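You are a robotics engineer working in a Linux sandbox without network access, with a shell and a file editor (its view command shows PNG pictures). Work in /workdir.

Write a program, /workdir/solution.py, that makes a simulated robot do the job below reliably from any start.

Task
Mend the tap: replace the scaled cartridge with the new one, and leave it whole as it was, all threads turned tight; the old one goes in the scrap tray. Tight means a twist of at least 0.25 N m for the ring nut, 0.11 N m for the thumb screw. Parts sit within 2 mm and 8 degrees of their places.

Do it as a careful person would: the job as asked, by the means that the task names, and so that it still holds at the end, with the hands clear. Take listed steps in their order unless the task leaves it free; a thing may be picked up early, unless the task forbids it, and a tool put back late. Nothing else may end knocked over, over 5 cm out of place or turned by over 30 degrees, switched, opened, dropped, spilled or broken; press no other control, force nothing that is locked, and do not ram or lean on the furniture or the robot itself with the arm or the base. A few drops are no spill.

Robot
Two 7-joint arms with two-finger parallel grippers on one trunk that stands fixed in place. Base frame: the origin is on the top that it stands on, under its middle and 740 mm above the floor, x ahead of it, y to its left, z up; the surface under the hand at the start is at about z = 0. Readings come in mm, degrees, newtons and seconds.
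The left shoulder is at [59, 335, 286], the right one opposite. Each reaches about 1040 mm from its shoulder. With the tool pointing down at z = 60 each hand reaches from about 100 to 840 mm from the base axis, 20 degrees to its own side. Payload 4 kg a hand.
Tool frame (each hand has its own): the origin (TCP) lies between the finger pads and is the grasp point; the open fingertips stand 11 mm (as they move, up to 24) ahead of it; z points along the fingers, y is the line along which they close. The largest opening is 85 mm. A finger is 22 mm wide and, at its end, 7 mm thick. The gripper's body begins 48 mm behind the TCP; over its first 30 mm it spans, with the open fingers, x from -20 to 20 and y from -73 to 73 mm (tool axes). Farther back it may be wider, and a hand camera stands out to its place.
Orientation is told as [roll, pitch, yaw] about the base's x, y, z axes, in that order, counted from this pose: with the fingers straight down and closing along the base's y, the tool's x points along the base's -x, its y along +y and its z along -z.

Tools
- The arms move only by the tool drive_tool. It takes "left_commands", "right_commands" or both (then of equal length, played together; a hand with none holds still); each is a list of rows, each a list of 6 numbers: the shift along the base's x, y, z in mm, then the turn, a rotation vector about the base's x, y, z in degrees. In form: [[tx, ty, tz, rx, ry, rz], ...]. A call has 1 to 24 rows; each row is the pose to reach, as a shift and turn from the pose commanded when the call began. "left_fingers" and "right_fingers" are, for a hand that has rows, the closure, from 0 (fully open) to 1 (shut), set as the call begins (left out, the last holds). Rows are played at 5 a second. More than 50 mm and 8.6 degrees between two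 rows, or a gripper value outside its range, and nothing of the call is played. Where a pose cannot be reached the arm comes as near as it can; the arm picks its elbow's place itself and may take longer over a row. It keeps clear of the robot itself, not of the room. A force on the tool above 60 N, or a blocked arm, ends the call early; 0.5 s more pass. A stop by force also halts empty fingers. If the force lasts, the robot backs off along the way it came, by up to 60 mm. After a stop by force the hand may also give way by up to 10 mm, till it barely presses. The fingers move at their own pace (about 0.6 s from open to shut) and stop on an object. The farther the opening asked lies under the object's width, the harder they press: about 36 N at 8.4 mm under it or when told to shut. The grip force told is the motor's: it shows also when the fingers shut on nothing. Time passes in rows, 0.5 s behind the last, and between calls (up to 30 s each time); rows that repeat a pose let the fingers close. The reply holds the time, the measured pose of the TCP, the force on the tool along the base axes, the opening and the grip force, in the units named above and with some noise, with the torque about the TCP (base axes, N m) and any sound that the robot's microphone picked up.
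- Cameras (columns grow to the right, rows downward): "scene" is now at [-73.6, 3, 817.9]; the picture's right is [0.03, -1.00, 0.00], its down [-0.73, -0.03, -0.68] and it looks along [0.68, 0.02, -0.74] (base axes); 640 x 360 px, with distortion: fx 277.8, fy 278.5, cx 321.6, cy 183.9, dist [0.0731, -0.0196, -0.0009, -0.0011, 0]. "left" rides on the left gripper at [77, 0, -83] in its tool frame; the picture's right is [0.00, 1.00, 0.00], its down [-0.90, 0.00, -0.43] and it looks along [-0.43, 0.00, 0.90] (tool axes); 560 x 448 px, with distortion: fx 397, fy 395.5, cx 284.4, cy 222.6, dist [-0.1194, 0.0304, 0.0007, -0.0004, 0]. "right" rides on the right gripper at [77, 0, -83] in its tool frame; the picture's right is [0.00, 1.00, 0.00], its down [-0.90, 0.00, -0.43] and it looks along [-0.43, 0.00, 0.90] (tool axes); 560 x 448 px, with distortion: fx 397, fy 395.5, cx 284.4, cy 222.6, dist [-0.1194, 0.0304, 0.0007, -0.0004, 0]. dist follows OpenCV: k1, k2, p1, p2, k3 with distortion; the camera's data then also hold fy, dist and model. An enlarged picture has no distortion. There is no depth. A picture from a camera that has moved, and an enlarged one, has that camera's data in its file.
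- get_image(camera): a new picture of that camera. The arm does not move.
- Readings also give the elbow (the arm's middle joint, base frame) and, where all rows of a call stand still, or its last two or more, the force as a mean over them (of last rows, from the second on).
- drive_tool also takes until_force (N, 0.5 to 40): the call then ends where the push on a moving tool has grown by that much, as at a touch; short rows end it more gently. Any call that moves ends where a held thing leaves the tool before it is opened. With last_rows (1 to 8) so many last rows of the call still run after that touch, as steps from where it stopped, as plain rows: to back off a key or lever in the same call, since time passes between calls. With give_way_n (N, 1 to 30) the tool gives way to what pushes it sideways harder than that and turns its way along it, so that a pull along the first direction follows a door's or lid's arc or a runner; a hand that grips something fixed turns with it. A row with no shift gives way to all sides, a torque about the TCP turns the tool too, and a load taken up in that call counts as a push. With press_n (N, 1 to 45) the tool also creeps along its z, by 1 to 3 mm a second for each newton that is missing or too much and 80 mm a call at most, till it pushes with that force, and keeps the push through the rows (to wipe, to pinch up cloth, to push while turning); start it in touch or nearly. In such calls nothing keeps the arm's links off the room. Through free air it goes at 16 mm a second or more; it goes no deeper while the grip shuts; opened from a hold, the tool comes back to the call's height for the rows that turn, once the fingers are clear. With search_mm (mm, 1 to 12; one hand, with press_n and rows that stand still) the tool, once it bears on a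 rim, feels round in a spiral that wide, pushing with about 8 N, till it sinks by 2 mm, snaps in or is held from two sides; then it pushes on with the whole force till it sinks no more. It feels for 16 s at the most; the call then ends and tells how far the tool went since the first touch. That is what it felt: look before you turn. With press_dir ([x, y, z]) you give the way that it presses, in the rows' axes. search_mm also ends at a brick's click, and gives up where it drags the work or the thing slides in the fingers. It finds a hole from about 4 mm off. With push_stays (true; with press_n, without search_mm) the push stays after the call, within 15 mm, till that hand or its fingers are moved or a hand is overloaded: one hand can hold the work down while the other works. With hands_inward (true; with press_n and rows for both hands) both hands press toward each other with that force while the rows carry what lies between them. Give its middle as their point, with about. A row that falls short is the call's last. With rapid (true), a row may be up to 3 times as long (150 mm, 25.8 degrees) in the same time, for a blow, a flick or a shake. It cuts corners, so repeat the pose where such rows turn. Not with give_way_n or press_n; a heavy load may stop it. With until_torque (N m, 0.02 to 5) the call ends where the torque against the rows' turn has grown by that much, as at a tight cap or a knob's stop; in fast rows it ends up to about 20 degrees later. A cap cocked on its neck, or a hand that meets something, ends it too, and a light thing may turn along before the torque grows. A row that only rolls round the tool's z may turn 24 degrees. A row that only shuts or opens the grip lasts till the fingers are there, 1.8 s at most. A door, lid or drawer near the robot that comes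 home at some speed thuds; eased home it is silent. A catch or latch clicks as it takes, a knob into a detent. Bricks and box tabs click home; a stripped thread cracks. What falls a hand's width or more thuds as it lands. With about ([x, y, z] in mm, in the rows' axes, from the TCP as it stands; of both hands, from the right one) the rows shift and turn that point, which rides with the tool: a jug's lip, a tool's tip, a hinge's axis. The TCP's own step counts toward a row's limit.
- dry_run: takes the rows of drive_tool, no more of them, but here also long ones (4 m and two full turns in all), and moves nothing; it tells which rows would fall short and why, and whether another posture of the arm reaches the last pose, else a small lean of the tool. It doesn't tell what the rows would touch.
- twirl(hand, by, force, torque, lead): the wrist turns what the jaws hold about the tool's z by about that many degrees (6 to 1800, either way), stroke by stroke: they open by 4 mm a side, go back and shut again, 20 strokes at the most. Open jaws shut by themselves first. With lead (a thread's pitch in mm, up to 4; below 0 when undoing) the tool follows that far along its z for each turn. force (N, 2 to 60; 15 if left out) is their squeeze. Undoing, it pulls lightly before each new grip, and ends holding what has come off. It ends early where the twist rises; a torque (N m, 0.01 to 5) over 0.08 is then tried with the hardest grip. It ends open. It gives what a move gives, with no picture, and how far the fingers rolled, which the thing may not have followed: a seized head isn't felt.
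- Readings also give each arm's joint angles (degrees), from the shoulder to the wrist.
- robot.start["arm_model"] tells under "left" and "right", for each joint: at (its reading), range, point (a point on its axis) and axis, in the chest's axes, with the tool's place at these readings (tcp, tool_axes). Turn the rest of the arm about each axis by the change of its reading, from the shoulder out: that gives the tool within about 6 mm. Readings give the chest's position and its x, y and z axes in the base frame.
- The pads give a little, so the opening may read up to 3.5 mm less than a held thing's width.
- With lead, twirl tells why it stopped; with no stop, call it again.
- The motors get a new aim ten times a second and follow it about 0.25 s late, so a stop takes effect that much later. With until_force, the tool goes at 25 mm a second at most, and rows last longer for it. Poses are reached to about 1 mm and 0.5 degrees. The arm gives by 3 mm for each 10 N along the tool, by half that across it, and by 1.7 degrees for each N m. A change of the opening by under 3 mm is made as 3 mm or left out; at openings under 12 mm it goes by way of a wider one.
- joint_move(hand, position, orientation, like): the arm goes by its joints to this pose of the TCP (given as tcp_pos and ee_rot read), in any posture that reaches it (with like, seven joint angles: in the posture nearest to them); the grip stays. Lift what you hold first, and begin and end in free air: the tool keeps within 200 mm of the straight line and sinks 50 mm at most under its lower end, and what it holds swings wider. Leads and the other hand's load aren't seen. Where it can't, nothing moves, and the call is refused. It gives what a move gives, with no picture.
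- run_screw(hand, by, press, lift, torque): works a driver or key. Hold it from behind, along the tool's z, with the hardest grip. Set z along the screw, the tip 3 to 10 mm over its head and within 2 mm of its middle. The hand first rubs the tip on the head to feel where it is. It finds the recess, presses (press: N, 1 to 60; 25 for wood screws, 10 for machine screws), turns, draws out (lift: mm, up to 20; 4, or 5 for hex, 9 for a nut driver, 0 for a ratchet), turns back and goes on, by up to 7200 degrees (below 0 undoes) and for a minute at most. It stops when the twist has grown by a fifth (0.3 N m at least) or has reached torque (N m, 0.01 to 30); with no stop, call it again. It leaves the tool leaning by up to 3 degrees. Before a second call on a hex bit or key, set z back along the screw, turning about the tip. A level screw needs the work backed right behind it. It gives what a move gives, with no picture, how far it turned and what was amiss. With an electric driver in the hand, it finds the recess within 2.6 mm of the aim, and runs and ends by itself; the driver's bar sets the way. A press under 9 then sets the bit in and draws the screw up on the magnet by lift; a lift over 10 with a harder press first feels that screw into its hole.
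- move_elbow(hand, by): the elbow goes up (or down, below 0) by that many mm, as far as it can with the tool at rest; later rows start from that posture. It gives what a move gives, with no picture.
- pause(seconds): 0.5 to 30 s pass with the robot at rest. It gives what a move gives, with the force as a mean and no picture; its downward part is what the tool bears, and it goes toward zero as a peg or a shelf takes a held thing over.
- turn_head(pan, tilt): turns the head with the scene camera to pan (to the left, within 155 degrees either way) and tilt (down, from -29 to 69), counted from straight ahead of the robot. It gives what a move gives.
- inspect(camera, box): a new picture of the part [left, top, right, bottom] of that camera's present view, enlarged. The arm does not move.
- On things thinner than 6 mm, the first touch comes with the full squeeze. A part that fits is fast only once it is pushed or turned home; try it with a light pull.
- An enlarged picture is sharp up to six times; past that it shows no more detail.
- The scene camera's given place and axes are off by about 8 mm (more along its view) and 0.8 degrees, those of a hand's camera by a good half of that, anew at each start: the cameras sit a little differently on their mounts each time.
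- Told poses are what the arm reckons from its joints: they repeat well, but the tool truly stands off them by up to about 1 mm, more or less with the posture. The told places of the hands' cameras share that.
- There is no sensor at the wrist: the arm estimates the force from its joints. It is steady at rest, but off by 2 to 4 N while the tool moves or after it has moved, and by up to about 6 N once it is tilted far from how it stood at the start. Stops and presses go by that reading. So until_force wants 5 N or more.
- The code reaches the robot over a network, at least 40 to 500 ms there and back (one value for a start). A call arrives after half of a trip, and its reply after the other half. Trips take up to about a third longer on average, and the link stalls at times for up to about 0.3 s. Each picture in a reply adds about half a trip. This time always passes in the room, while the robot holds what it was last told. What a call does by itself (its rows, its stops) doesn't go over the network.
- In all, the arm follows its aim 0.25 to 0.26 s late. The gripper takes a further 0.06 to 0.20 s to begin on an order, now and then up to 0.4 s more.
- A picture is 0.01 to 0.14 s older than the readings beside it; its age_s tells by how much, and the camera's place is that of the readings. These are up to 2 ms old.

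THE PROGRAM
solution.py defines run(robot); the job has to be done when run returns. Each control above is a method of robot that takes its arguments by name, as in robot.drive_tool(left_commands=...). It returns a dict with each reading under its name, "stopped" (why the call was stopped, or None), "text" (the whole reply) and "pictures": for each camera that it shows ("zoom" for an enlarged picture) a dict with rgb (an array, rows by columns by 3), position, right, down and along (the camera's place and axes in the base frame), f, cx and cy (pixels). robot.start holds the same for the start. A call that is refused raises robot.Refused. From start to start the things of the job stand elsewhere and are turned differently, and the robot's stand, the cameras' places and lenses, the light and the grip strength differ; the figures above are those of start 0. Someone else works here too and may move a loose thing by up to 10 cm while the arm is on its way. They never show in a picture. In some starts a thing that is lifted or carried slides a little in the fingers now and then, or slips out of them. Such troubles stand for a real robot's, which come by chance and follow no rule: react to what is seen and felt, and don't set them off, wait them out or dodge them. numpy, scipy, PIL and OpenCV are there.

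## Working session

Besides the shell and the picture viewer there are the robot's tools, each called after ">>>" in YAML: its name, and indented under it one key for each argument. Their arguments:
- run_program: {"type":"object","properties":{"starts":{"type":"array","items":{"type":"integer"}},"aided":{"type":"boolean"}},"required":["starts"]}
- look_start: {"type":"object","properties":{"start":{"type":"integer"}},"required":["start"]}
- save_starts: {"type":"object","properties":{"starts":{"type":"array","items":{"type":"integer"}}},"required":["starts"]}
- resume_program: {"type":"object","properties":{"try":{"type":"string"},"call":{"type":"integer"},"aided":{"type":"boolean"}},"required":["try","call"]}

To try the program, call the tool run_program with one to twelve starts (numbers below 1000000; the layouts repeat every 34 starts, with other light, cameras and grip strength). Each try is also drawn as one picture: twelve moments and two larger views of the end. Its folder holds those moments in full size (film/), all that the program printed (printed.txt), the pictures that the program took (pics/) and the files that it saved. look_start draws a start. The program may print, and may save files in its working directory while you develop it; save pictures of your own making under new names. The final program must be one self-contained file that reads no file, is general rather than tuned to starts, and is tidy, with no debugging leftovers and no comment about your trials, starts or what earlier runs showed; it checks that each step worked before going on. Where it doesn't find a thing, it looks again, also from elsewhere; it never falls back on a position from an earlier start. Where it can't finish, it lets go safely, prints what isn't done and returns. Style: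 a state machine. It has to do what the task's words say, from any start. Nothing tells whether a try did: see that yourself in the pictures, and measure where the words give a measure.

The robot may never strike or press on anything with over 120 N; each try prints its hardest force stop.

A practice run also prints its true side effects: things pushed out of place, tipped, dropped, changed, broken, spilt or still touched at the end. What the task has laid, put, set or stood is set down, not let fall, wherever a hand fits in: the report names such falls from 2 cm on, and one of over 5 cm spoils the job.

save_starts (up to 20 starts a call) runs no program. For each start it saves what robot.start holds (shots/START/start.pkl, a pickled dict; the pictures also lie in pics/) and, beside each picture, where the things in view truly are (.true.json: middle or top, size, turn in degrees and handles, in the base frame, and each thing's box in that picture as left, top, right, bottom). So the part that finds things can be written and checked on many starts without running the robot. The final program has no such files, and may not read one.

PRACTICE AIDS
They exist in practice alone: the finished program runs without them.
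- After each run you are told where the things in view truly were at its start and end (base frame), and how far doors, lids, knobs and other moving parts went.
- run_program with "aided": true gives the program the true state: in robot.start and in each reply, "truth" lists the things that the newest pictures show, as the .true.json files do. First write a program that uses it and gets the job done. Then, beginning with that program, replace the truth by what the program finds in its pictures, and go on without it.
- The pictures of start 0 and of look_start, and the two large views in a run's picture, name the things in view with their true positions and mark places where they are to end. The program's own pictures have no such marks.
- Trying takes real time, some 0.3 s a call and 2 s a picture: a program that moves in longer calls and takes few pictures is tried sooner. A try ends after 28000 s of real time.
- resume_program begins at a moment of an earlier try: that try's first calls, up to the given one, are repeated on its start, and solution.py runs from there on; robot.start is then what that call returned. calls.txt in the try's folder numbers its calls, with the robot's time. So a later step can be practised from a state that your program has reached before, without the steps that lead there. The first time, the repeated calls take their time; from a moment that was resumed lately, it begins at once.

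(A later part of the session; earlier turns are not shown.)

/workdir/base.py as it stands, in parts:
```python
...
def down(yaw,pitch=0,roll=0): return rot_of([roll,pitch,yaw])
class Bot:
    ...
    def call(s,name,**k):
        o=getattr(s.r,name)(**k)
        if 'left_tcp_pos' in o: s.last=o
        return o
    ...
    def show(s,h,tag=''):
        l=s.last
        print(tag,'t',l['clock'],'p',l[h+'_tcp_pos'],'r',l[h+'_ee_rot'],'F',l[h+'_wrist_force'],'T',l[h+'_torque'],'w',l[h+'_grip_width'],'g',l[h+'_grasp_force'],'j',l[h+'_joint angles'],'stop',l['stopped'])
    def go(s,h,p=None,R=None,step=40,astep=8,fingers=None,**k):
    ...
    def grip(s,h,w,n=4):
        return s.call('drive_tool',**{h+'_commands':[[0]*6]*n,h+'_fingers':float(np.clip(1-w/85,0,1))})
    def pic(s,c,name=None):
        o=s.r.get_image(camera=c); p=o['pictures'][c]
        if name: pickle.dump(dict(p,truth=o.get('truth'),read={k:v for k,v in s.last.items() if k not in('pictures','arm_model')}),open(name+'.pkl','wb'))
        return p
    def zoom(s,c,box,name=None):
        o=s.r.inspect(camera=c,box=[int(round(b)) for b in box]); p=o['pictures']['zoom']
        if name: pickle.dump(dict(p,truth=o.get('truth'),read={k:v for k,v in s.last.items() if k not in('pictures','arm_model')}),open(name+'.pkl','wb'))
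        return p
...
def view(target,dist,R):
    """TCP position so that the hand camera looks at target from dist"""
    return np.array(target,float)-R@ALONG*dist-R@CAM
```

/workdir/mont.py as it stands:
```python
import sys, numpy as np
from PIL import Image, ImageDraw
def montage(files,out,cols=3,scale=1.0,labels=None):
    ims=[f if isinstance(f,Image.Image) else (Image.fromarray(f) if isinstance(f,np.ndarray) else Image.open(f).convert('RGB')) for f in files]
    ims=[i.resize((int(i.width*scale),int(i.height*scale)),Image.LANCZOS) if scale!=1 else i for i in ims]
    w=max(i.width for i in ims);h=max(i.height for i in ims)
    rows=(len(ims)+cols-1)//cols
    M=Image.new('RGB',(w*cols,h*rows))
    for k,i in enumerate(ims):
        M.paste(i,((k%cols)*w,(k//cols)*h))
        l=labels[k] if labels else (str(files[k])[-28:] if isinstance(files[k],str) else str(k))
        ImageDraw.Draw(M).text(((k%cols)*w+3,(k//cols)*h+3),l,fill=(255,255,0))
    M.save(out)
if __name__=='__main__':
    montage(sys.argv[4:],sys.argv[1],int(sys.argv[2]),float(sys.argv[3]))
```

>>> run_program:
  starts: [30]
  aided: true

```text
start 30: the program ran to its end; ended at 19 s after 24 calls; force stops 0; side effects: none; picture: runs/004_start30/film.png
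truly, at the start (base frame, mm): new cartridge middle [467.0, 318.0, 36.0], turned -10.0 degrees; mixer handle middle [347.0, 250.0, 162.0], turned -90.0 degrees; dome cover middle [380.0, 250.0, 131.0], turned -90.0 degrees; thumb screw middle [380.0, 250.0, 169.0], turned -90.0 degrees; scrap top [350.0, -40.0, 4.0], turned -90.0 degrees; scrap tray middle [350.0, -40.0, 15.0], turned -90.0 degrees; cartridge holder middle [350.0, 465.0, 9.0], turned -90.0 degrees; tap leaflet middle [671.0, 224.0, 133.0], turned -82.0 degrees
truly, at the end (base frame, mm): new cartridge middle [467.0, 318.0, 36.0], turned -10.0 degrees; mixer handle middle [347.0, 250.0, 162.0], turned -90.0 degrees; dome cover middle [380.0, 250.0, 131.0], turned -90.0 degrees; thumb screw middle [380.0, 250.0, 169.0], turned -90.0 degrees; scrap top [350.0, -40.0, 4.0], turned -90.0 degrees; tap leaflet middle [671.0, 224.0, 133.0], turned -82.0 degrees; scrap tray middle [350.0, -40.0, 15.0], turned -90.0 degrees
dict_keys(['stopped', 'text', 'taken', 'truth', 'pictures']) taken
 t 2.3 p [329.9, -150.2, 399.8] r [0.1, 0.0, 0.0] F [-0.1, 2.2, 0.3] T [-0.27, 0.2, 0.12] w 85.3 g 0.0 j [35.6, 1.2, 2.2, 88.2, -0.1, 90.5, 146.6] stop None
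clock: 2.3
left_tcp_pos: [406.7, 457.6, 384.7]
left_ee_rot: [0.1, 0.0, -0.1]
left_wrist_force: [0.0, -0.2, 0.3]
left_torque: [0.05, -0.03, -0.03]
left_grip_width: 85.3
left_grasp_force: 0.1
left_joint angles: [-1.4, 7.4, 22.3, 84.7, -2.7, 88.5, -156.2]
left_elbow: [116.1, 336.9, 702.9]
right_tcp_pos: [329.9, -150.2, 399.8]
right_ee_rot: [0.1, 0.0, 0.0]
right_wrist_force: [-0.1, 2.2, 0.3]
right_torque: [-0.27, 0.2, 0.12]
right_grip_width: 85.3
right_grasp_force: 0.0
right_joint angles: [35.6, 1.2, 2.2, 88.2, -0.1, 90.5, 146.6]
right_elbow: [71.0, -329.0, 706.2]
right joints allow a turn about the tool's z of: [320.0, -20.0]
chest position: [0.1, -0.1, 285.8]
chest axes: [[1.0, 0.0, 0.0], [0.0, 1.0, 0.0], [0.0, 0.0, 1.0]]
head pan, tilt: [13.4, 57.9] dict_keys([])
3.95 times; it has an f, cx and cy of its own {'position': array([-87.5,  17.4, 803.1]), 'right': array([ 0.2325, -0.9726,  0.    ]), 'down': array([-0.8236, -0.1968, -0.532 ]), 'along': array([ 0.5174,  0.1237, -0.8468]), 'f': 923.0, 'cx': 365.0, 'cy': 471.1, 'age_s': 0.028, 'rgb': (358, 640, 3)}
 t 8.9 p [344.5, 249.7, 291.8] r [0.1, 0.1, -0.1] F [1.2, 1.9, -0.2] T [-0.35, 0.28, 0.07] w 85.3 g 0.0 j [87.3, 37.6, 116.2, 111.1, -33.1, 88.0, -144.1] stop None
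 t 11.8 p [283.8, 250.4, 262.3] r [-0.3, -25.1, 0.1] F [-0.2, -0.9, -1.1] T [0.2, -0.03, -0.08] w 85.3 g 0.0 j [103.6, 56.9, 156.1, 138.5, -42.0, 83.5, -119.2] stop None
 t 13.4 p [277.7, 250.3, 254.5] r [-0.2, -28.9, 0.0] F [2.7, -0.5, -0.6] T [0.12, 0.25, 0.19] w 85.3 g 0.0 j [105.1, 59.6, 161.0, 142.5, -42.3, 82.5, -116.1] stop None
 t 17.3 p [432.3, 223.9, 403.2] r [0.0, -29.9, 0.0] F [0.7, -2.9, -0.5] T [0.26, 0.04, 0.35] w 85.3 g 0.1 j [89.4, 49.3, 139.7, 106.1, -53.8, 91.0, -136.1] stop None
```

```bash
cd /workdir; ls -R runs/004_start30 | head -80; cat runs/004_start30/calls.txt; python3 mont.py my/m.png 3 1 $(ls runs/004_start30/pics/*.png | tail -n +5)
```

```text
runs/004_start30:
calls.txt
film
film.png
pics
printed.txt
solution.py

runs/004_start30/film:
00_0s.png
01_0s.png
02_0s.png
03_0s.png
04_0s.png
05_9s.png
06_9s.png
07_14s.png
08_14s.png
09_14s.png
10_19s.png
11_19s.png

runs/004_start30/pics:
000_left.json
000_left.png
000_right.json
000_right.png
000_scene.json
000_scene.png
001_scene.json
001_scene.png
003_zoom.json
003_zoom.png
004_zoom.json
004_zoom.png
005_zoom.json
005_zoom.png
006_zoom.json
006_zoom.png
007_zoom.json
007_zoom.png
008_zoom.json
008_zoom.png
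011_left.json
011_left.png
012_zoom.json
012_zoom.png
014_left.json
014_left.png
015_zoom.json
015_zoom.png
017_left.json
017_left.png
018_zoom.json
018_zoom.png
022_left.json
022_left.png
023_zoom.json
023_zoom.png
024_zoom.json
024_zoom.png
025_zoom.json
025_zoom.png
026_zoom.json
026_zoom.png
1 0.2 s get_image
2 2.3 s drive_tool
3 2.5 s inspect
4 2.9 s inspect
5 3.2 s inspect
6 3.5 s inspect
7 3.8 s inspect
8 4.2 s inspect
9 8.9 s drive_tool
10 9.1 s get_image
11 9.4 s inspect
12 11.8 s drive_tool
13 12.1 s get_image
14 12.4 s inspect
15 13.4 s drive_tool
16 13.6 s get_image
17 13.9 s inspect
18 15.9 s drive_tool
19 17.3 s drive_tool
20 17.5 s get_image
21 17.8 s inspect
22 18.1 s inspect
23 18.4 s inspect
24 18.7 s inspect
```

View /workdir/my/m.png

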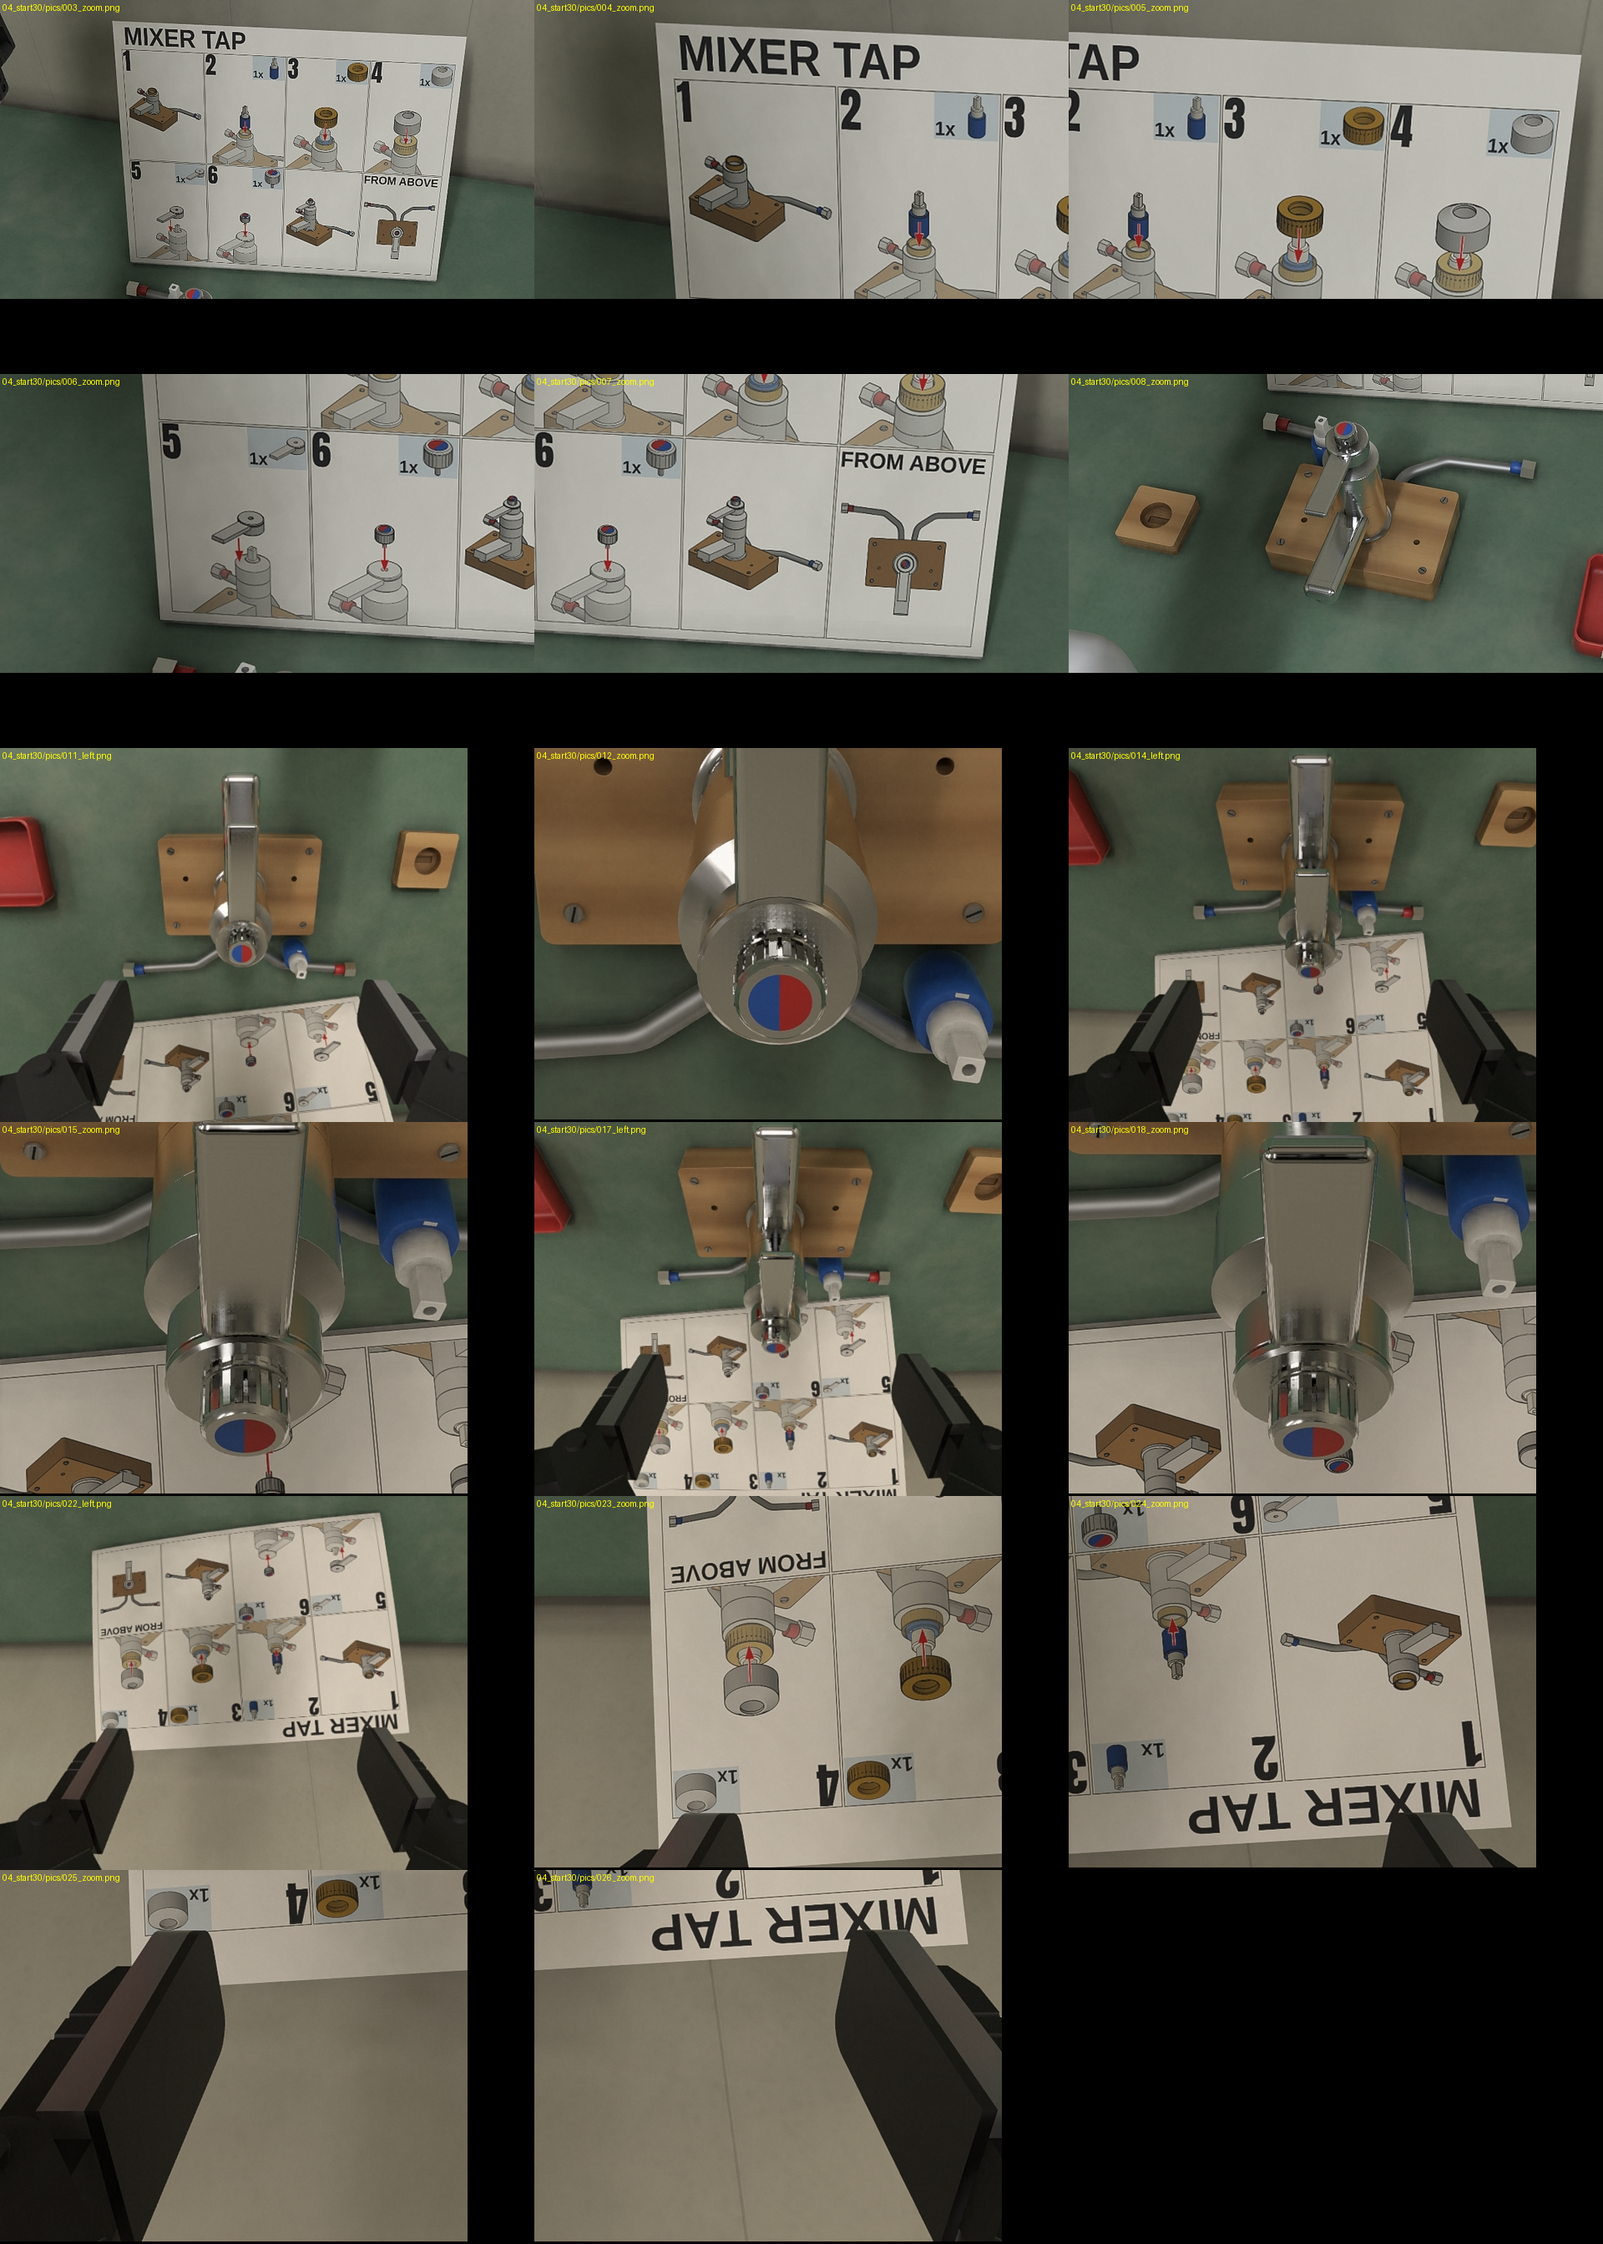

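```bash
cd /workdir; cat >> base.py <<'E'
def truth(o,names=None):
    for t in o.get('truth') or []:
        if names is None or any(n in t['name'] for n in names): print('   ',{k:v for k,v in t.items() if k!='box'})
def proj(p,X):
    d=np.asarray(X,float)-p['position']; x=d@p['right']/(d@p['along']); y=d@p['down']/(d@p['along'])
    if 'dist' in p:
        k=p['dist']; r=x*x+y*y; s=1+k[0]*r+k[1]*r*r; x,y=x*s+2*k[2]*x*y+k[3]*(r+2*x*x),y*s+k[2]*(r+2*y*y)+2*k[3]*x*y
    return np.stack([p['f']*x+p['cx'],p.get('fy',p['f'])*y+p['cy']],-1)
def tail(o):
    print('   >>',' | '.join(l for l in o['text'].split('\n') if not l.startswith(('left_','right_','chest','head','clock'))))
def zoom_at(b,c,X,half,name=None):
    p=b.pic(c); u=proj(p,X); H,W=p['rgb'].shape[:2]
    s=half*p['f']/((np.array(X)-p['position'])@p['along'])
    return b.zoom(c,[max(0,u[0]-s*W/H),max(0,u[1]-s),min(W,u[0]+s*W/H),min(H,u[1]+s)],name)
E
cat > e2.py <<'E'
def run(robot):
    b=Bot(robot); h='right'
    print(robot.start.keys())
    R=down(-90)
    b.go(h,[400,-200,200],R); b.show(h)
    b.go(h,[400,-200,35],R); b.show(h)
    for w in (85,70,55,40,25,10,0):
        b.grip(h,w)
        b.go(h,[400,-200,30],R)
        o=b.go(h,[400,-200,0],R,step=1.5,until_force=6); b.show(h,f'touch {w}'); 
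        o=b.call('pause',seconds=0.5); b.show(h,'   ')
        b.go(h,[400,-200,35],R)
    b.go(h,[400,-200,300],R)
    b.grip(h,40)
    b.go(h,[600,30,300],R); b.show(h)
    b.go(h,[600,30,220],R); b.show(h)
    b.pic(h)
    b.go(h,[600,30,194],R); b.show(h)
    b.pic(h)
    o=b.call('twirl',hand=h,by=-720,force=20,lead=-1.0); b.show(h,'twirl'); tail(o)
    o=robot.get_image(camera=h); truth(o)
E
cat base.py e2.py > solution.py
```

```text
(no output)
```

>>> run_program:
  starts: [0]
  aided: true

```text
start 0: the program ran to its end; ended at 140 s after 46 calls; force stops 0; side effects: none; picture: runs/005_start0/film.png
truly, at the start (base frame, mm): new cartridge middle [532.0, -74.0, 36.0], turned 127.0 degrees; mixer handle middle [600.0, -3.0, 162.0], turned 0.0 degrees; dome cover middle [600.0, 30.0, 131.0], turned 0.0 degrees; thumb screw middle [600.0, 30.0, 169.0], turned 0.0 degrees; scrap top [890.0, 0.0, 4.0], turned 0.0 degrees; tap leaflet middle [616.0, 346.0, 133.0], turned 3.0 degrees; cartridge holder middle [385.0, 0.0, 9.0], turned 0.0 degrees
truly, at the end (base frame, mm): new cartridge middle [532.0, -74.0, 36.0], turned 127.0 degrees; mixer handle middle [600.0, -3.0, 162.0], turned 0.0 degrees; dome cover middle [600.0, 30.0, 131.0], turned 0.0 degrees; thumb screw middle [600.0, 30.0, 170.0], turned 0.0 degrees; scrap top [890.0, 0.0, 4.0], turned 0.0 degrees; cartridge holder middle [385.0, 0.0, 9.0], turned 0.0 degrees; tap leaflet middle [616.0, 346.0, 133.0], turned 3.0 degrees; scrap tray middle [890.0, 0.0, 15.0], turned 0.0 degrees
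s asked; the commanded pose now lies on the row's line, as far along as the tool got
    t 49.8 p [400.4, -200.9, 24.6] r [0.0, 0.0, -89.8] F [-0.9, 0.4, 1.1] T [-0.05, -0.24, -0.05] w 10.4 g 0.0 j [22.9, 36.0, 3.1, 122.3, -4.9, 21.8, 74.5] stop None
touch 0 t 55.5 p [400.1, -200.0, 23.9] r [0.1, 0.0, -89.8] F [-0.5, -0.1, 0.9] T [0.14, 0.01, 0.18] w 0.0 g 26.8 j [22.9, 36.0, 2.9, 122.4, -4.7, 21.6, 74.1] stop stopped in row 7 (right hand): the force on the tool changed by as much as was asked; the commanded pose now lies on the row's line, as far along as the tool got
    t 56.7 p [400.0, -200.0, 23.9] r [0.1, 0.0, -89.8] F [-0.4, -0.1, 0.3] T [0.14, 0.04, 0.18] w 0.0 g 26.6 j [22.9, 36.0, 2.9, 122.4, -4.7, 21.6, 74.1] stop None
 t 64.7 p [600.5, 30.5, 300.0] r [0.0, -0.1, -89.9] F [-1.0, -1.0, 1.4] T [0.14, -0.05, 0.09] w 40.0 g 0.0 j [34.2, 55.7, 3.9, 18.2, -3.2, 106.2, 57.1] stop None
 t 66.2 p [600.0, 29.6, 219.5] r [-0.1, -0.1, -89.9] F [-1.6, -1.1, 1.4] T [0.21, -0.14, 0.08] w 40.0 g 0.0 j [34.6, 52.8, 3.2, 39.2, -2.5, 88.2, 57.5] stop None
 t 67.5 p [600.3, 30.8, 193.9] r [-0.1, -0.1, -89.9] F [-2.1, 0.0, 1.7] T [0.1, -0.17, 0.07] w 40.0 g 0.2 j [34.7, 53.3, 3.0, 42.9, -2.4, 84.0, 57.5] stop None
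twirl t 139.7 p [600.2, 29.3, 197.1] r [0.5, 0.1, -90.2] F [0.2, -0.9, -0.5] T [0.13, 0.13, 0.08] w 29.6 g 0.1 j [30.7, 52.9, -8.6, 43.7, 7.1, 83.2, 53.1] stop None
   >> fingers rolled: -720.0 | strokes: 6
    {'name': 'new cartridge', 'centre': [532.0, -74.0, 36.0], 'size': [30.0, 30.0, 71.0], 'yaw': 127.0, 'tilt': 0, 'foot_top_z': [0.0, 71.0]}
    {'name': 'mixer handle', 'centre': [600.0, -3.0, 162.0], 'size': [38.0, 105.0, 26.0], 'yaw': 0.0, 'tilt': 0, 'foot_top_z': [149.0, 175.0]}
    {'name': 'dome cover', 'centre': [600.0, 30.0, 131.0], 'size': [51.0, 51.0, 30.0], 'yaw': 0.0, 'tilt': 0, 'foot_top_z': [116.0, 146.0]}
    {'name': 'thumb screw', 'centre': [600.0, 30.0, 170.0], 'size': [20.0, 20.0, 24.0], 'yaw': 0.0, 'tilt': 0, 'foot_top_z': [158.0, 182.0]}
    {'name': 'scrap', 'top': [890.0, 0.0, 4.0], 'size': [124.0, 94.0], 'yaw': 0.0}
    {'name': 'cartridge holder', 'centre': [385.0, 0.0, 9.0], 'size': [64.0, 64.0, 18.0], 'yaw': 0.0, 'tilt': 0, 'foot_top_z': [0.0, 18.0]}
    {'name': 'tap leaflet', 'centre': [616.0, 346.0, 133.0], 'size': [420.0, 193.0, 265.0], 'yaw': 3.0, 'tilt': 0, 'foot_top_z': [0.0, 265.0]}
    {'name': 'scrap tray', 'centre': [890.0, 0.0, 15.0], 'size': [130.0, 100.0, 30.0], 'yaw': 0.0, 'tilt': 0, 'foot_top_z': [0.0, 30.0]}
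```

```bash
cd /workdir; cut -c1-200 runs/005_start0/printed.txt | head -22; tail -8 runs/005_start0/calls.txt;  python3 mont.py my/m.png 3 1 $(ls runs/005_start0/pics/*.png | tail -n +4)
```

```text
dict_keys(['stopped', 'text', 'clock', 'left_tcp_pos', 'left_ee_rot', 'left_wrist_force', 'left_torque', 'left_grip_width', 'left_grasp_force', 'left_joint angles', 'left_elbow', 'right_tcp_pos', 'rig
 t 3.2 p [399.7, -199.9, 200.2] r [0.1, 0.0, -90.2] F [-0.4, -1.8, 0.1] T [0.19, 0.08, 0.19] w 85.2 g 0.1 j [27.0, 14.7, 7.8, 111.0, -2.4, 54.4, 71.7] stop None
 t 5.0 p [399.9, -200.7, 34.8] r [0.1, 0.0, -90.1] F [-0.8, 0.0, 0.3] T [-0.02, 0.1, 0.02] w 85.2 g 0.0 j [24.4, 34.4, 5.1, 122.3, -7.1, 23.5, 76.2] stop None
touch 85 t 11.3 p [401.1, -199.9, 11.0] r [0.0, 0.0, -89.7] F [-1.0, -1.0, -0.1] T [0.17, -0.12, 0.21] w 85.2 g 0.3 j [23.5, 38.1, 3.9, 122.5, -7.1, 19.6, 76.6] stop stopped in row 16 (right hand): th
    t 12.4 p [399.9, -200.1, 11.1] r [-0.1, 0.0, -89.8] F [-1.3, -2.2, 0.5] T [0.34, -0.17, 0.15] w 85.2 g 0.4 j [23.5, 38.0, 3.8, 122.6, -7.2, 19.6, 76.5] stop None
touch 70 t 19.3 p [399.9, -199.7, 16.2] r [-0.1, 0.0, -89.8] F [0.0, -1.5, 2.7] T [0.27, -0.04, 0.14] w 70.4 g 0.1 j [23.5, 37.2, 3.7, 122.5, -6.6, 20.5, 75.9] stop stopped in row 12 (right hand): the
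    t 20.4 p [399.9, -199.7, 16.2] r [-0.1, 0.0, -89.8] F [0.1, -1.6, 2.4] T [0.28, -0.06, 0.13] w 70.4 g 0.1 j [23.5, 37.2, 3.8, 122.5, -6.6, 20.5, 75.9] stop None
touch 55 t 27.0 p [401.0, -199.9, 20.1] r [0.0, 0.0, -89.8] F [-0.4, 0.7, 0.4] T [0.02, -0.14, 0.09] w 55.2 g 0.7 j [23.3, 36.7, 3.6, 122.3, -6.0, 21.1, 75.5] stop stopped in row 11 (right hand): the 
    t 28.1 p [399.6, -199.9, 20.1] r [0.0, 0.0, -89.8] F [-0.8, -0.4, 0.7] T [0.15, -0.15, 0.09] w 55.2 g 0.2 j [23.3, 36.6, 3.6, 122.5, -6.0, 21.1, 75.4] stop None
touch 40 t 34.5 p [400.5, -200.0, 22.8] r [0.0, 0.0, -89.8] F [-1.5, -0.2, 0.0] T [0.12, -0.21, 0.11] w 40.4 g 0.0 j [23.2, 36.3, 3.5, 122.3, -5.6, 21.5, 75.0] stop stopped in row 9 (right hand): the 
    t 35.6 p [400.5, -200.0, 22.8] r [0.0, 0.0, -89.8] F [-1.3, -0.3, -0.2] T [0.13, -0.19, 0.13] w 40.4 g 0.4 j [23.2, 36.3, 3.5, 122.3, -5.6, 21.5, 75.0] stop None
touch 25 t 41.8 p [400.5, -199.8, 24.0] r [0.0, 0.0, -89.8] F [-1.2, 1.3, 0.0] T [-0.15, -0.2, 0.1] w 25.2 g 0.0 j [23.1, 36.1, 3.3, 122.3, -5.3, 21.7, 74.7] stop stopped in row 8 (right hand): the fo
    t 42.9 p [399.5, -199.6, 24.1] r [0.0, 0.0, -89.8] F [-1.1, 1.0, 1.3] T [-0.14, -0.18, 0.18] w 25.2 g 0.0 j [23.2, 36.0, 3.3, 122.4, -5.3, 21.6, 74.6] stop None
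touch 10 t 48.7 p [400.5, -199.6, 24.4] r [0.0, 0.0, -89.8] F [0.5, 1.0, 1.7] T [-0.16, -0.02, 0.13] w 10.4 g 0.1 j [23.0, 36.0, 3.2, 122.2, -5.0, 21.8, 74.3] stop stopped in row 7 (right hand): the f
    t 49.8 p [400.4, -200.9, 24.6] r [0.0, 0.0, -89.8] F [-0.9, 0.4, 1.1] T [-0.05, -0.24, -0.05] w 10.4 g 0.0 j [22.9, 36.0, 3.1, 122.3, -4.9, 21.8, 74.5] stop None
touch 0 t 55.5 p [400.1, -200.0, 23.9] r [0.1, 0.0, -89.8] F [-0.5, -0.1, 0.9] T [0.14, 0.01, 0.18] w 0.0 g 26.8 j [22.9, 36.0, 2.9, 122.4, -4.7, 21.6, 74.1] stop stopped in row 7 (right hand): the fo
    t 56.7 p [400.0, -200.0, 23.9] r [0.1, 0.0, -89.8] F [-0.4, -0.1, 0.3] T [0.14, 0.04, 0.18] w 0.0 g 26.6 j [22.9, 36.0, 2.9, 122.4, -4.7, 21.6, 74.1] stop None
 t 64.7 p [600.5, 30.5, 300.0] r [0.0, -0.1, -89.9] F [-1.0, -1.0, 1.4] T [0.14, -0.05, 0.09] w 40.0 g 0.0 j [34.2, 55.7, 3.9, 18.2, -3.2, 106.2, 57.1] stop None
 t 66.2 p [600.0, 29.6, 219.5] r [-0.1, -0.1, -89.9] F [-1.6, -1.1, 1.4] T [0.21, -0.14, 0.08] w 40.0 g 0.0 j [34.6, 52.8, 3.2, 39.2, -2.5, 88.2, 57.5] stop None
 t 67.5 p [600.3, 30.8, 193.9] r [-0.1, -0.1, -89.9] F [-2.1, 0.0, 1.7] T [0.1, -0.17, 0.07] w 40.0 g 0.2 j [34.7, 53.3, 3.0, 42.9, -2.4, 84.0, 57.5] stop None
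twirl t 139.7 p [600.2, 29.3, 197.1] r [0.5, 0.1, -90.2] F [0.2, -0.9, -0.5] T [0.13, 0.13, 0.08] w 29.6 g 0.1 j [30.7, 52.9, -8.6, 43.7, 7.1, 83.2, 53.1] stop None
   >> fingers rolled: -720.0 | strokes: 6
39 61.8 s drive_tool
40 64.7 s drive_tool
41 66.2 s drive_tool
42 66.3 s get_image
43 67.5 s drive_tool
44 67.6 s get_image
45 139.7 s twirl
46 139.8 s get_image
```

View /workdir/my/m.png

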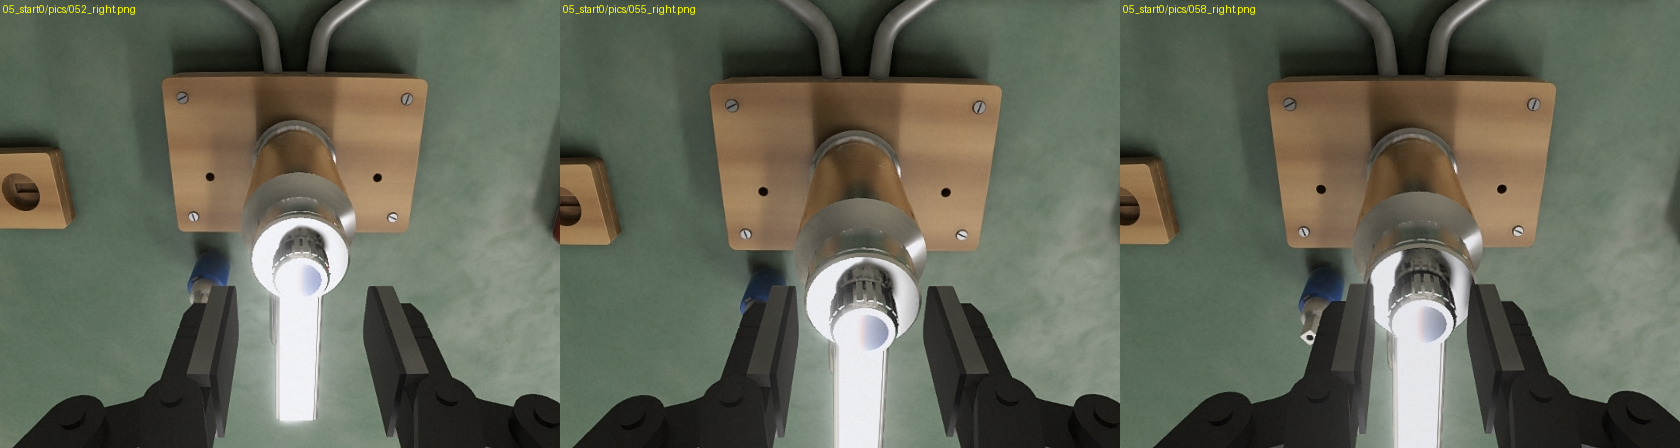

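View /workdir/runs/005_start0/film.png

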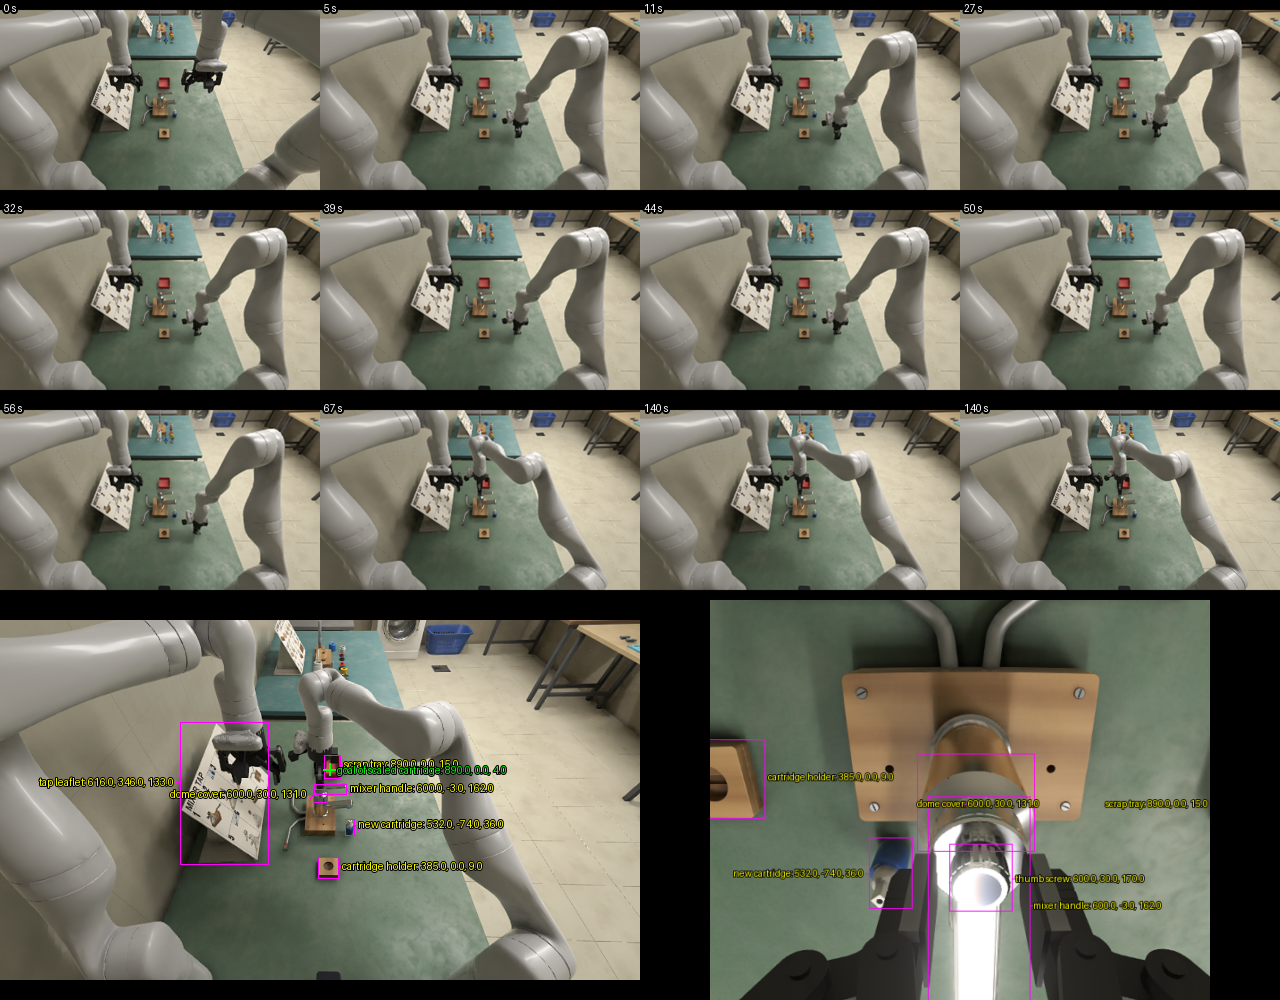

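```bash
cd /workdir; cat > e3.py <<'E'
def run(robot):
    b=Bot(robot); h='right'
    b.call('pause',seconds=0.5)
    R=down(-25,-60)
    b.go('left',[380,150,330],down(0,-20)); b.show('left')
    b.go('left',view([600,30,150],300,R),R); b.show('left')
    zoom_at(b,'left',[600,30,160],45,'side0')
    for k in range(6):
        o=b.call('twirl',hand=h,by=-720,force=20,lead=-0.7); b.show(h,'twirl'); tail(o)
        o=robot.get_image(camera='left'); truth(o,['thumb','handle'])
        zoom_at(b,'left',[600,30,170],45,f'side{k+1}')
        if b.last['right_grasp_force']>5: break
E
cat base.py e3.py > solution.py
```

```text
(no output)
```

>>> resume_program:
  try: "005_start0"
  call: 45
  aided: true

```text
start 0: the program ran to its end; ended at 215 s after 9 calls; force stops 0; side effects: mt screw is still touched; picture: runs/006_start0/film.png
truly, at the start (base frame, mm): new cartridge middle [532.0, -74.0, 36.0], turned 127.0 degrees; mixer handle middle [600.0, -3.0, 162.0], turned 0.0 degrees; dome cover middle [600.0, 30.0, 131.0], turned 0.0 degrees; thumb screw middle [600.0, 30.0, 169.0], turned 0.0 degrees; scrap top [890.0, 0.0, 4.0], turned 0.0 degrees; tap leaflet middle [616.0, 346.0, 133.0], turned 3.0 degrees; cartridge holder middle [385.0, 0.0, 9.0], turned 0.0 degrees
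truly, at the end (base frame, mm): new cartridge middle [532.0, -74.0, 36.0], turned 127.0 degrees; mixer handle middle [600.0, -3.0, 162.0], turned 0.0 degrees; dome cover middle [600.0, 30.0, 131.0], turned 0.0 degrees; thumb screw middle [600.0, 30.0, 176.0], turned 0.0 degrees; scaled cartridge middle [600.0, 30.0, 129.0], turned 0.0 degrees; scrap top [890.0, 0.0, 4.0], turned 0.0 degrees; cartridge holder middle [385.0, 0.0, 9.0], turned 0.0 degrees; tap leaflet middle [616.0, 346.0, 133.0], turned 3.0 degrees; scrap tray middle [890.0, 0.0, 15.0], turned 0.0 degrees
 t 142.3 p [379.5, 150.5, 329.3] r [0.0, -20.1, -0.2] F [-0.7, 0.4, -0.5] T [0.18, -0.18, -0.07] w 85.2 g 0.0 j [-9.4, -3.1, -45.8, 107.9, 11.2, 58.4, 139.0] stop None
 t 145.4 p [418.1, 119.0, 230.2] r [-2.5, -50.4, -17.0] F [-0.8, -0.3, -1.6] T [0.01, -0.08, 0.21] w 85.2 g 0.1 j [-71.8, -31.7, -83.7, 145.2, 56.1, -32.0, 105.8] stop None
twirl t 214.0 p [600.1, 29.1, 203.5] r [1.2, 0.5, -89.9] F [-0.8, -0.5, 1.8] T [-0.01, -0.15, -0.04] w 20.0 g 35.3 j [29.7, 52.2, -11.7, 44.5, 9.7, 82.7, 52.2] stop it has come off its thread and is still held
   >> fingers rolled: -720.0 | strokes: 6 | stopped: it has come off its thread and is still held
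    {'name': 'mixer handle', 'centre': [600.0, -3.0, 162.0], 'size': [38.0, 105.0, 26.0], 'yaw': 0.0, 'tilt': 0, 'foot_top_z': [149.0, 175.0]}
    {'name': 'thumb screw', 'centre': [600.0, 30.0, 176.0], 'size': [20.0, 20.0, 24.0], 'yaw': 0.0, 'tilt': 0, 'foot_top_z': [164.0, 188.0]}
```

```bash
cd /workdir; ls runs/006_start0 runs/006_start0/pics; cat runs/006_start0/calls.txt | tail -12;  python3 mont.py my/m.png 3 1 $(ls runs/006_start0/pics/*.png | tail -n 5)
```

```text
runs/006_start0:
calls.txt
film
film.png
pics
printed.txt
side0.pkl
side1.pkl
solution.py

runs/006_start0/pics:
062_left.json
062_left.png
063_zoom.json
063_zoom.png
066_left.json
066_left.png
067_left.json
067_left.png
068_zoom.json
068_zoom.png
43 67.5 s drive_tool
44 67.6 s get_image
45 139.7 s twirl
46 140.8 s pause
47 142.3 s drive_tool
48 145.4 s drive_tool
49 145.6 s get_image
50 145.8 s inspect
51 214.0 s twirl
52 214.1 s get_image
53 214.3 s get_image
54 214.6 s inspect
```

View /workdir/my/m.png

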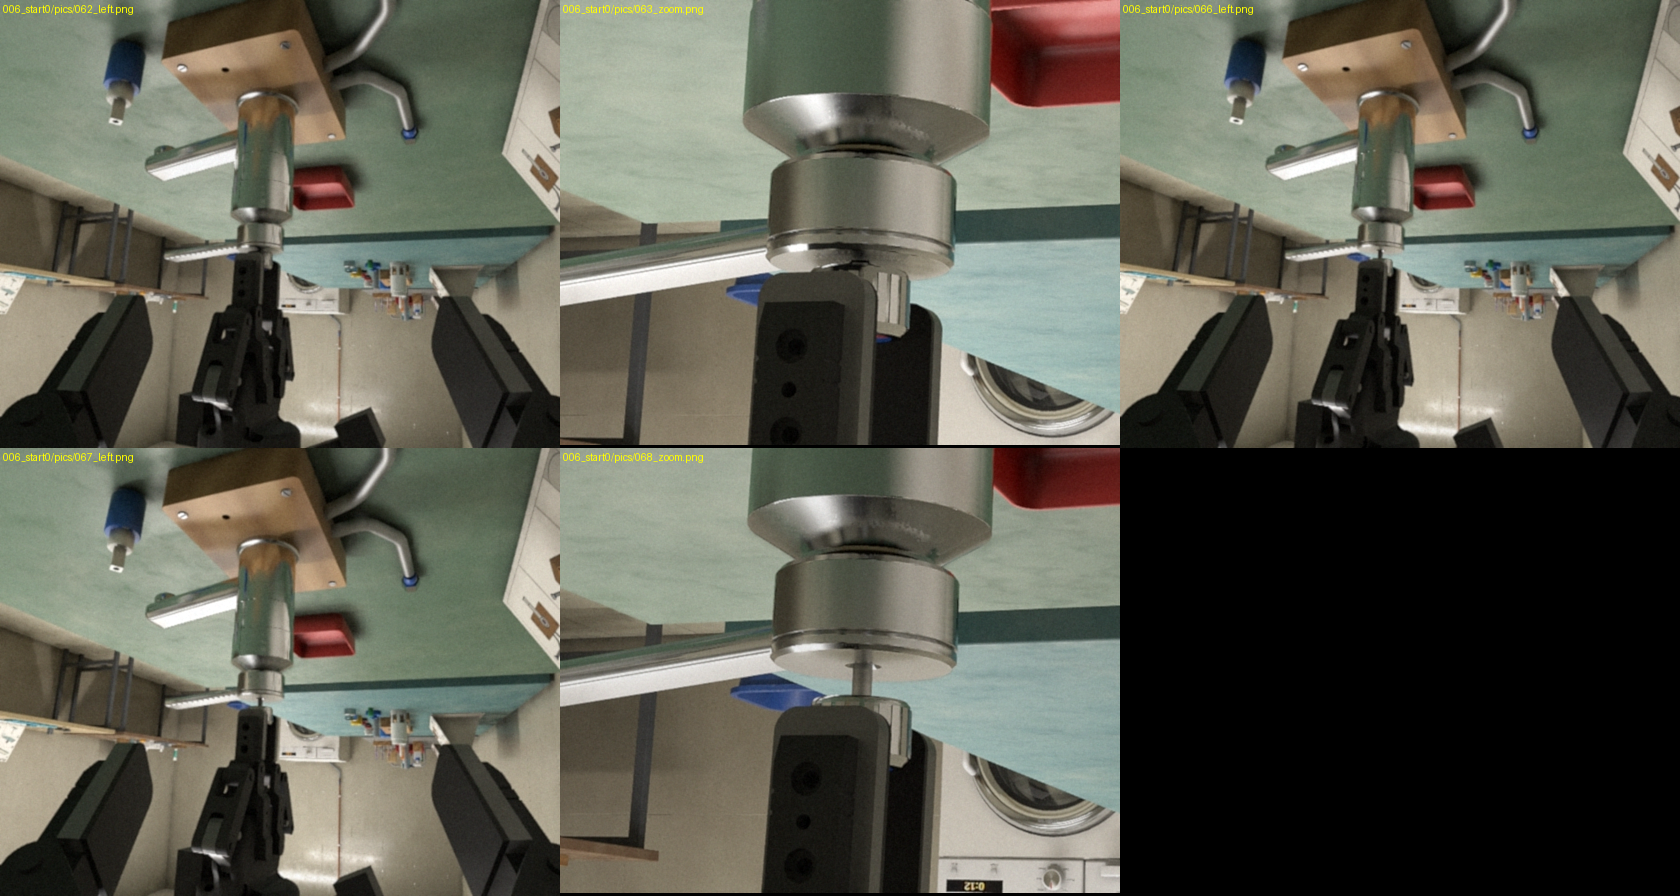

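```bash
cd /workdir; cat > util.py <<'E'
import json, numpy as np, cv2, pickle
from PIL import Image
from base import *
def load(f):
    if f.endswith('.pkl'): return pickle.load(open(f,'rb'))
    p=json.load(open(f[:-4]+'.json'))
    p={k:(np.array(v) if isinstance(v,list) else v) for k,v in p.items()}
    p['rgb']=np.array(Image.open(f).convert('RGB')); return p
def ray(p,u):
    K=np.array([[p['f'],0,p['cx']],[0,p.get('fy',p['f']),p['cy']],[0,0,1.]])
    n=cv2.undistortPoints(np.array(u,float).reshape(-1,1,2),K,np.array(p.get('dist',[0]*5),float)).reshape(-1,2)
    d=n[:,:1]*p['right']+n[:,1:]*p['down']+p['along']; d/=np.linalg.norm(d,axis=1,keepdims=True)
    return d[0] if np.ndim(u)==1 else d
def onz(p,u,z):
    d=ray(p,u); return p['position']+d*((z-p['position'][2])/d[...,2:])
def tri(obs):
    A=np.zeros((3,3));B=np.zeros(3)
    for p,u in obs:
        d=ray(p,u);M=np.eye(3)-np.outer(d,d);A+=M;B+=M@p['position']
    X=np.linalg.solve(A,B); return X,[np.round(proj(p,X)-u,1) for p,u in obs]
E
python3 -c "
from util import *
np.set_printoptions(precision=1,suppress=True)
a=load('runs/005_start0/pics/052_right.png'); b=load('runs/006_start0/pics/062_left.png')
print(tri([(a,[210,177]),(b,[225,70])]))
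print(tri([(a,[193,216]),(b,[182,68])]))
print(tri([(a,[181,98]),(b,[286,45])]))
print(tri([(a,[407,99]),(b,[332,135])]))
for u in ([210,177],[377,178],[193,216],[392,217],[181,98],[407,99],[163,80],[428,80],[179,232],[409,232]): print(onz(a,u,30))
c=load('runs/004_start30/pics/011_left.png')
for u in ([223,156],[353,157],[205,124],[372,125],[211,212],[365,213]): print(onz(c,u,30))
"
```

```text
(array([547.5,  16.6,  34. ]), [array([ 0.9, -3.7]), array([-3.3,  1.1])])
(array([532.8, -13.5,  35.4]), [array([ 0.9, -3.5]), array([-3.1,  1.4])])
(array([532.1,  72.6,  34.8]), [array([ 0.6, -4.4]), array([-4. ,  0.8])])
(array([682.1,  72.4,  33.3]), [array([ 1.1, -4.6]), array([-2.9,  0.3])])
[545.9  12.5  30. ]
[667.3  12.   30. ]
[530.4 -18.8  30. ]
[682.  -19.4  30. ]
[530.1  69.   30. ]
[682.7  68.9  30. ]
[519.1  81.1  30. ]
[695.6  81.9  30. ]
[518.1 -32.5  30. ]
[697.1 -32.3  30. ]
[365.7 195.8  30. ]
[366.7 312.3  30. ]
[336.7 181.8  30. ]
[337.7 327.1  30. ]
[420.7 180.8  30. ]
[422.  327.7  30. ]
```

```bash
cd /workdir; cat shots/5/pics/*.true.json | python3 -c "
import sys,re
print(set(re.findall(r'\{\"name\": \"new cartridge\".*?foot_top_z\": \[.*?\]',sys.stdin.read())))"; cat > e4.py <<'E'
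def run(robot):
    b=Bot(robot); h='right'
    b.call('pause',seconds=0.5)
    R=down(-90); T=np.array([600,30,0.])
    Z=lambda z:T+[0,0,z]
    b.go(h,Z(190),R,step=1,until_force=5); b.show(h,'lower')
    o=b.grip(h,60); b.show(h,'open'); tail(o)
    truth(robot.get_image(camera='left'),['thumb','handle'])
    b.go(h,Z(175),R); b.show(h,'at hub')
    o=b.grip(h,0,6); b.show(h,'grip'); tail(o)
    zoom_at(b,'left',Z(165),45)
    o=b.go(h,Z(205),R,step=2); b.show(h,'lift'); tail(o)
    zoom_at(b,'left',Z(175),45,'handle_up')
    truth(robot.get_image(camera='left'),['thumb','handle','scaled','dome'])
    b.go(h,Z(240),R)
    b.go(h,[500,-200,240],R); b.go(h,[500,-200,45],R)
    b.pic(h)
    o=b.go(h,[500,-200,15],R,step=1.5,until_force=6); b.show(h,'put'); tail(o)
    b.grip(h,70); b.go(h,[500,-200,120],R)
    truth(robot.get_image(camera=h),['thumb','handle'])
    zoom_at(b,'left',Z(145),45,'dome')
    b.go(h,[500,-200,240],R); b.go(h,Z(240),R); b.grip(h,75)
    zoom_at(b,h,Z(150),40)
    b.go(h,Z(142),R)
    o=b.grip(h,0,6); b.show(h,'grip'); tail(o)
    o=b.go(h,Z(162),R,step=1.5,until_force=25); b.show(h,'lift'); tail(o)
    zoom_at(b,'left',Z(145),45,'dome_up')
    truth(robot.get_image(camera='left'))
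E
cat base.py e4.py > solution.py
```

```text
{'{"name": "new cartridge", "centre": [448.0, 109.0, 33.0], "size": [30.0, 30.0, 71.0], "yaw": 81.0, "tilt": 0, "foot_top_z": [-3.0, 68.0]'}
```

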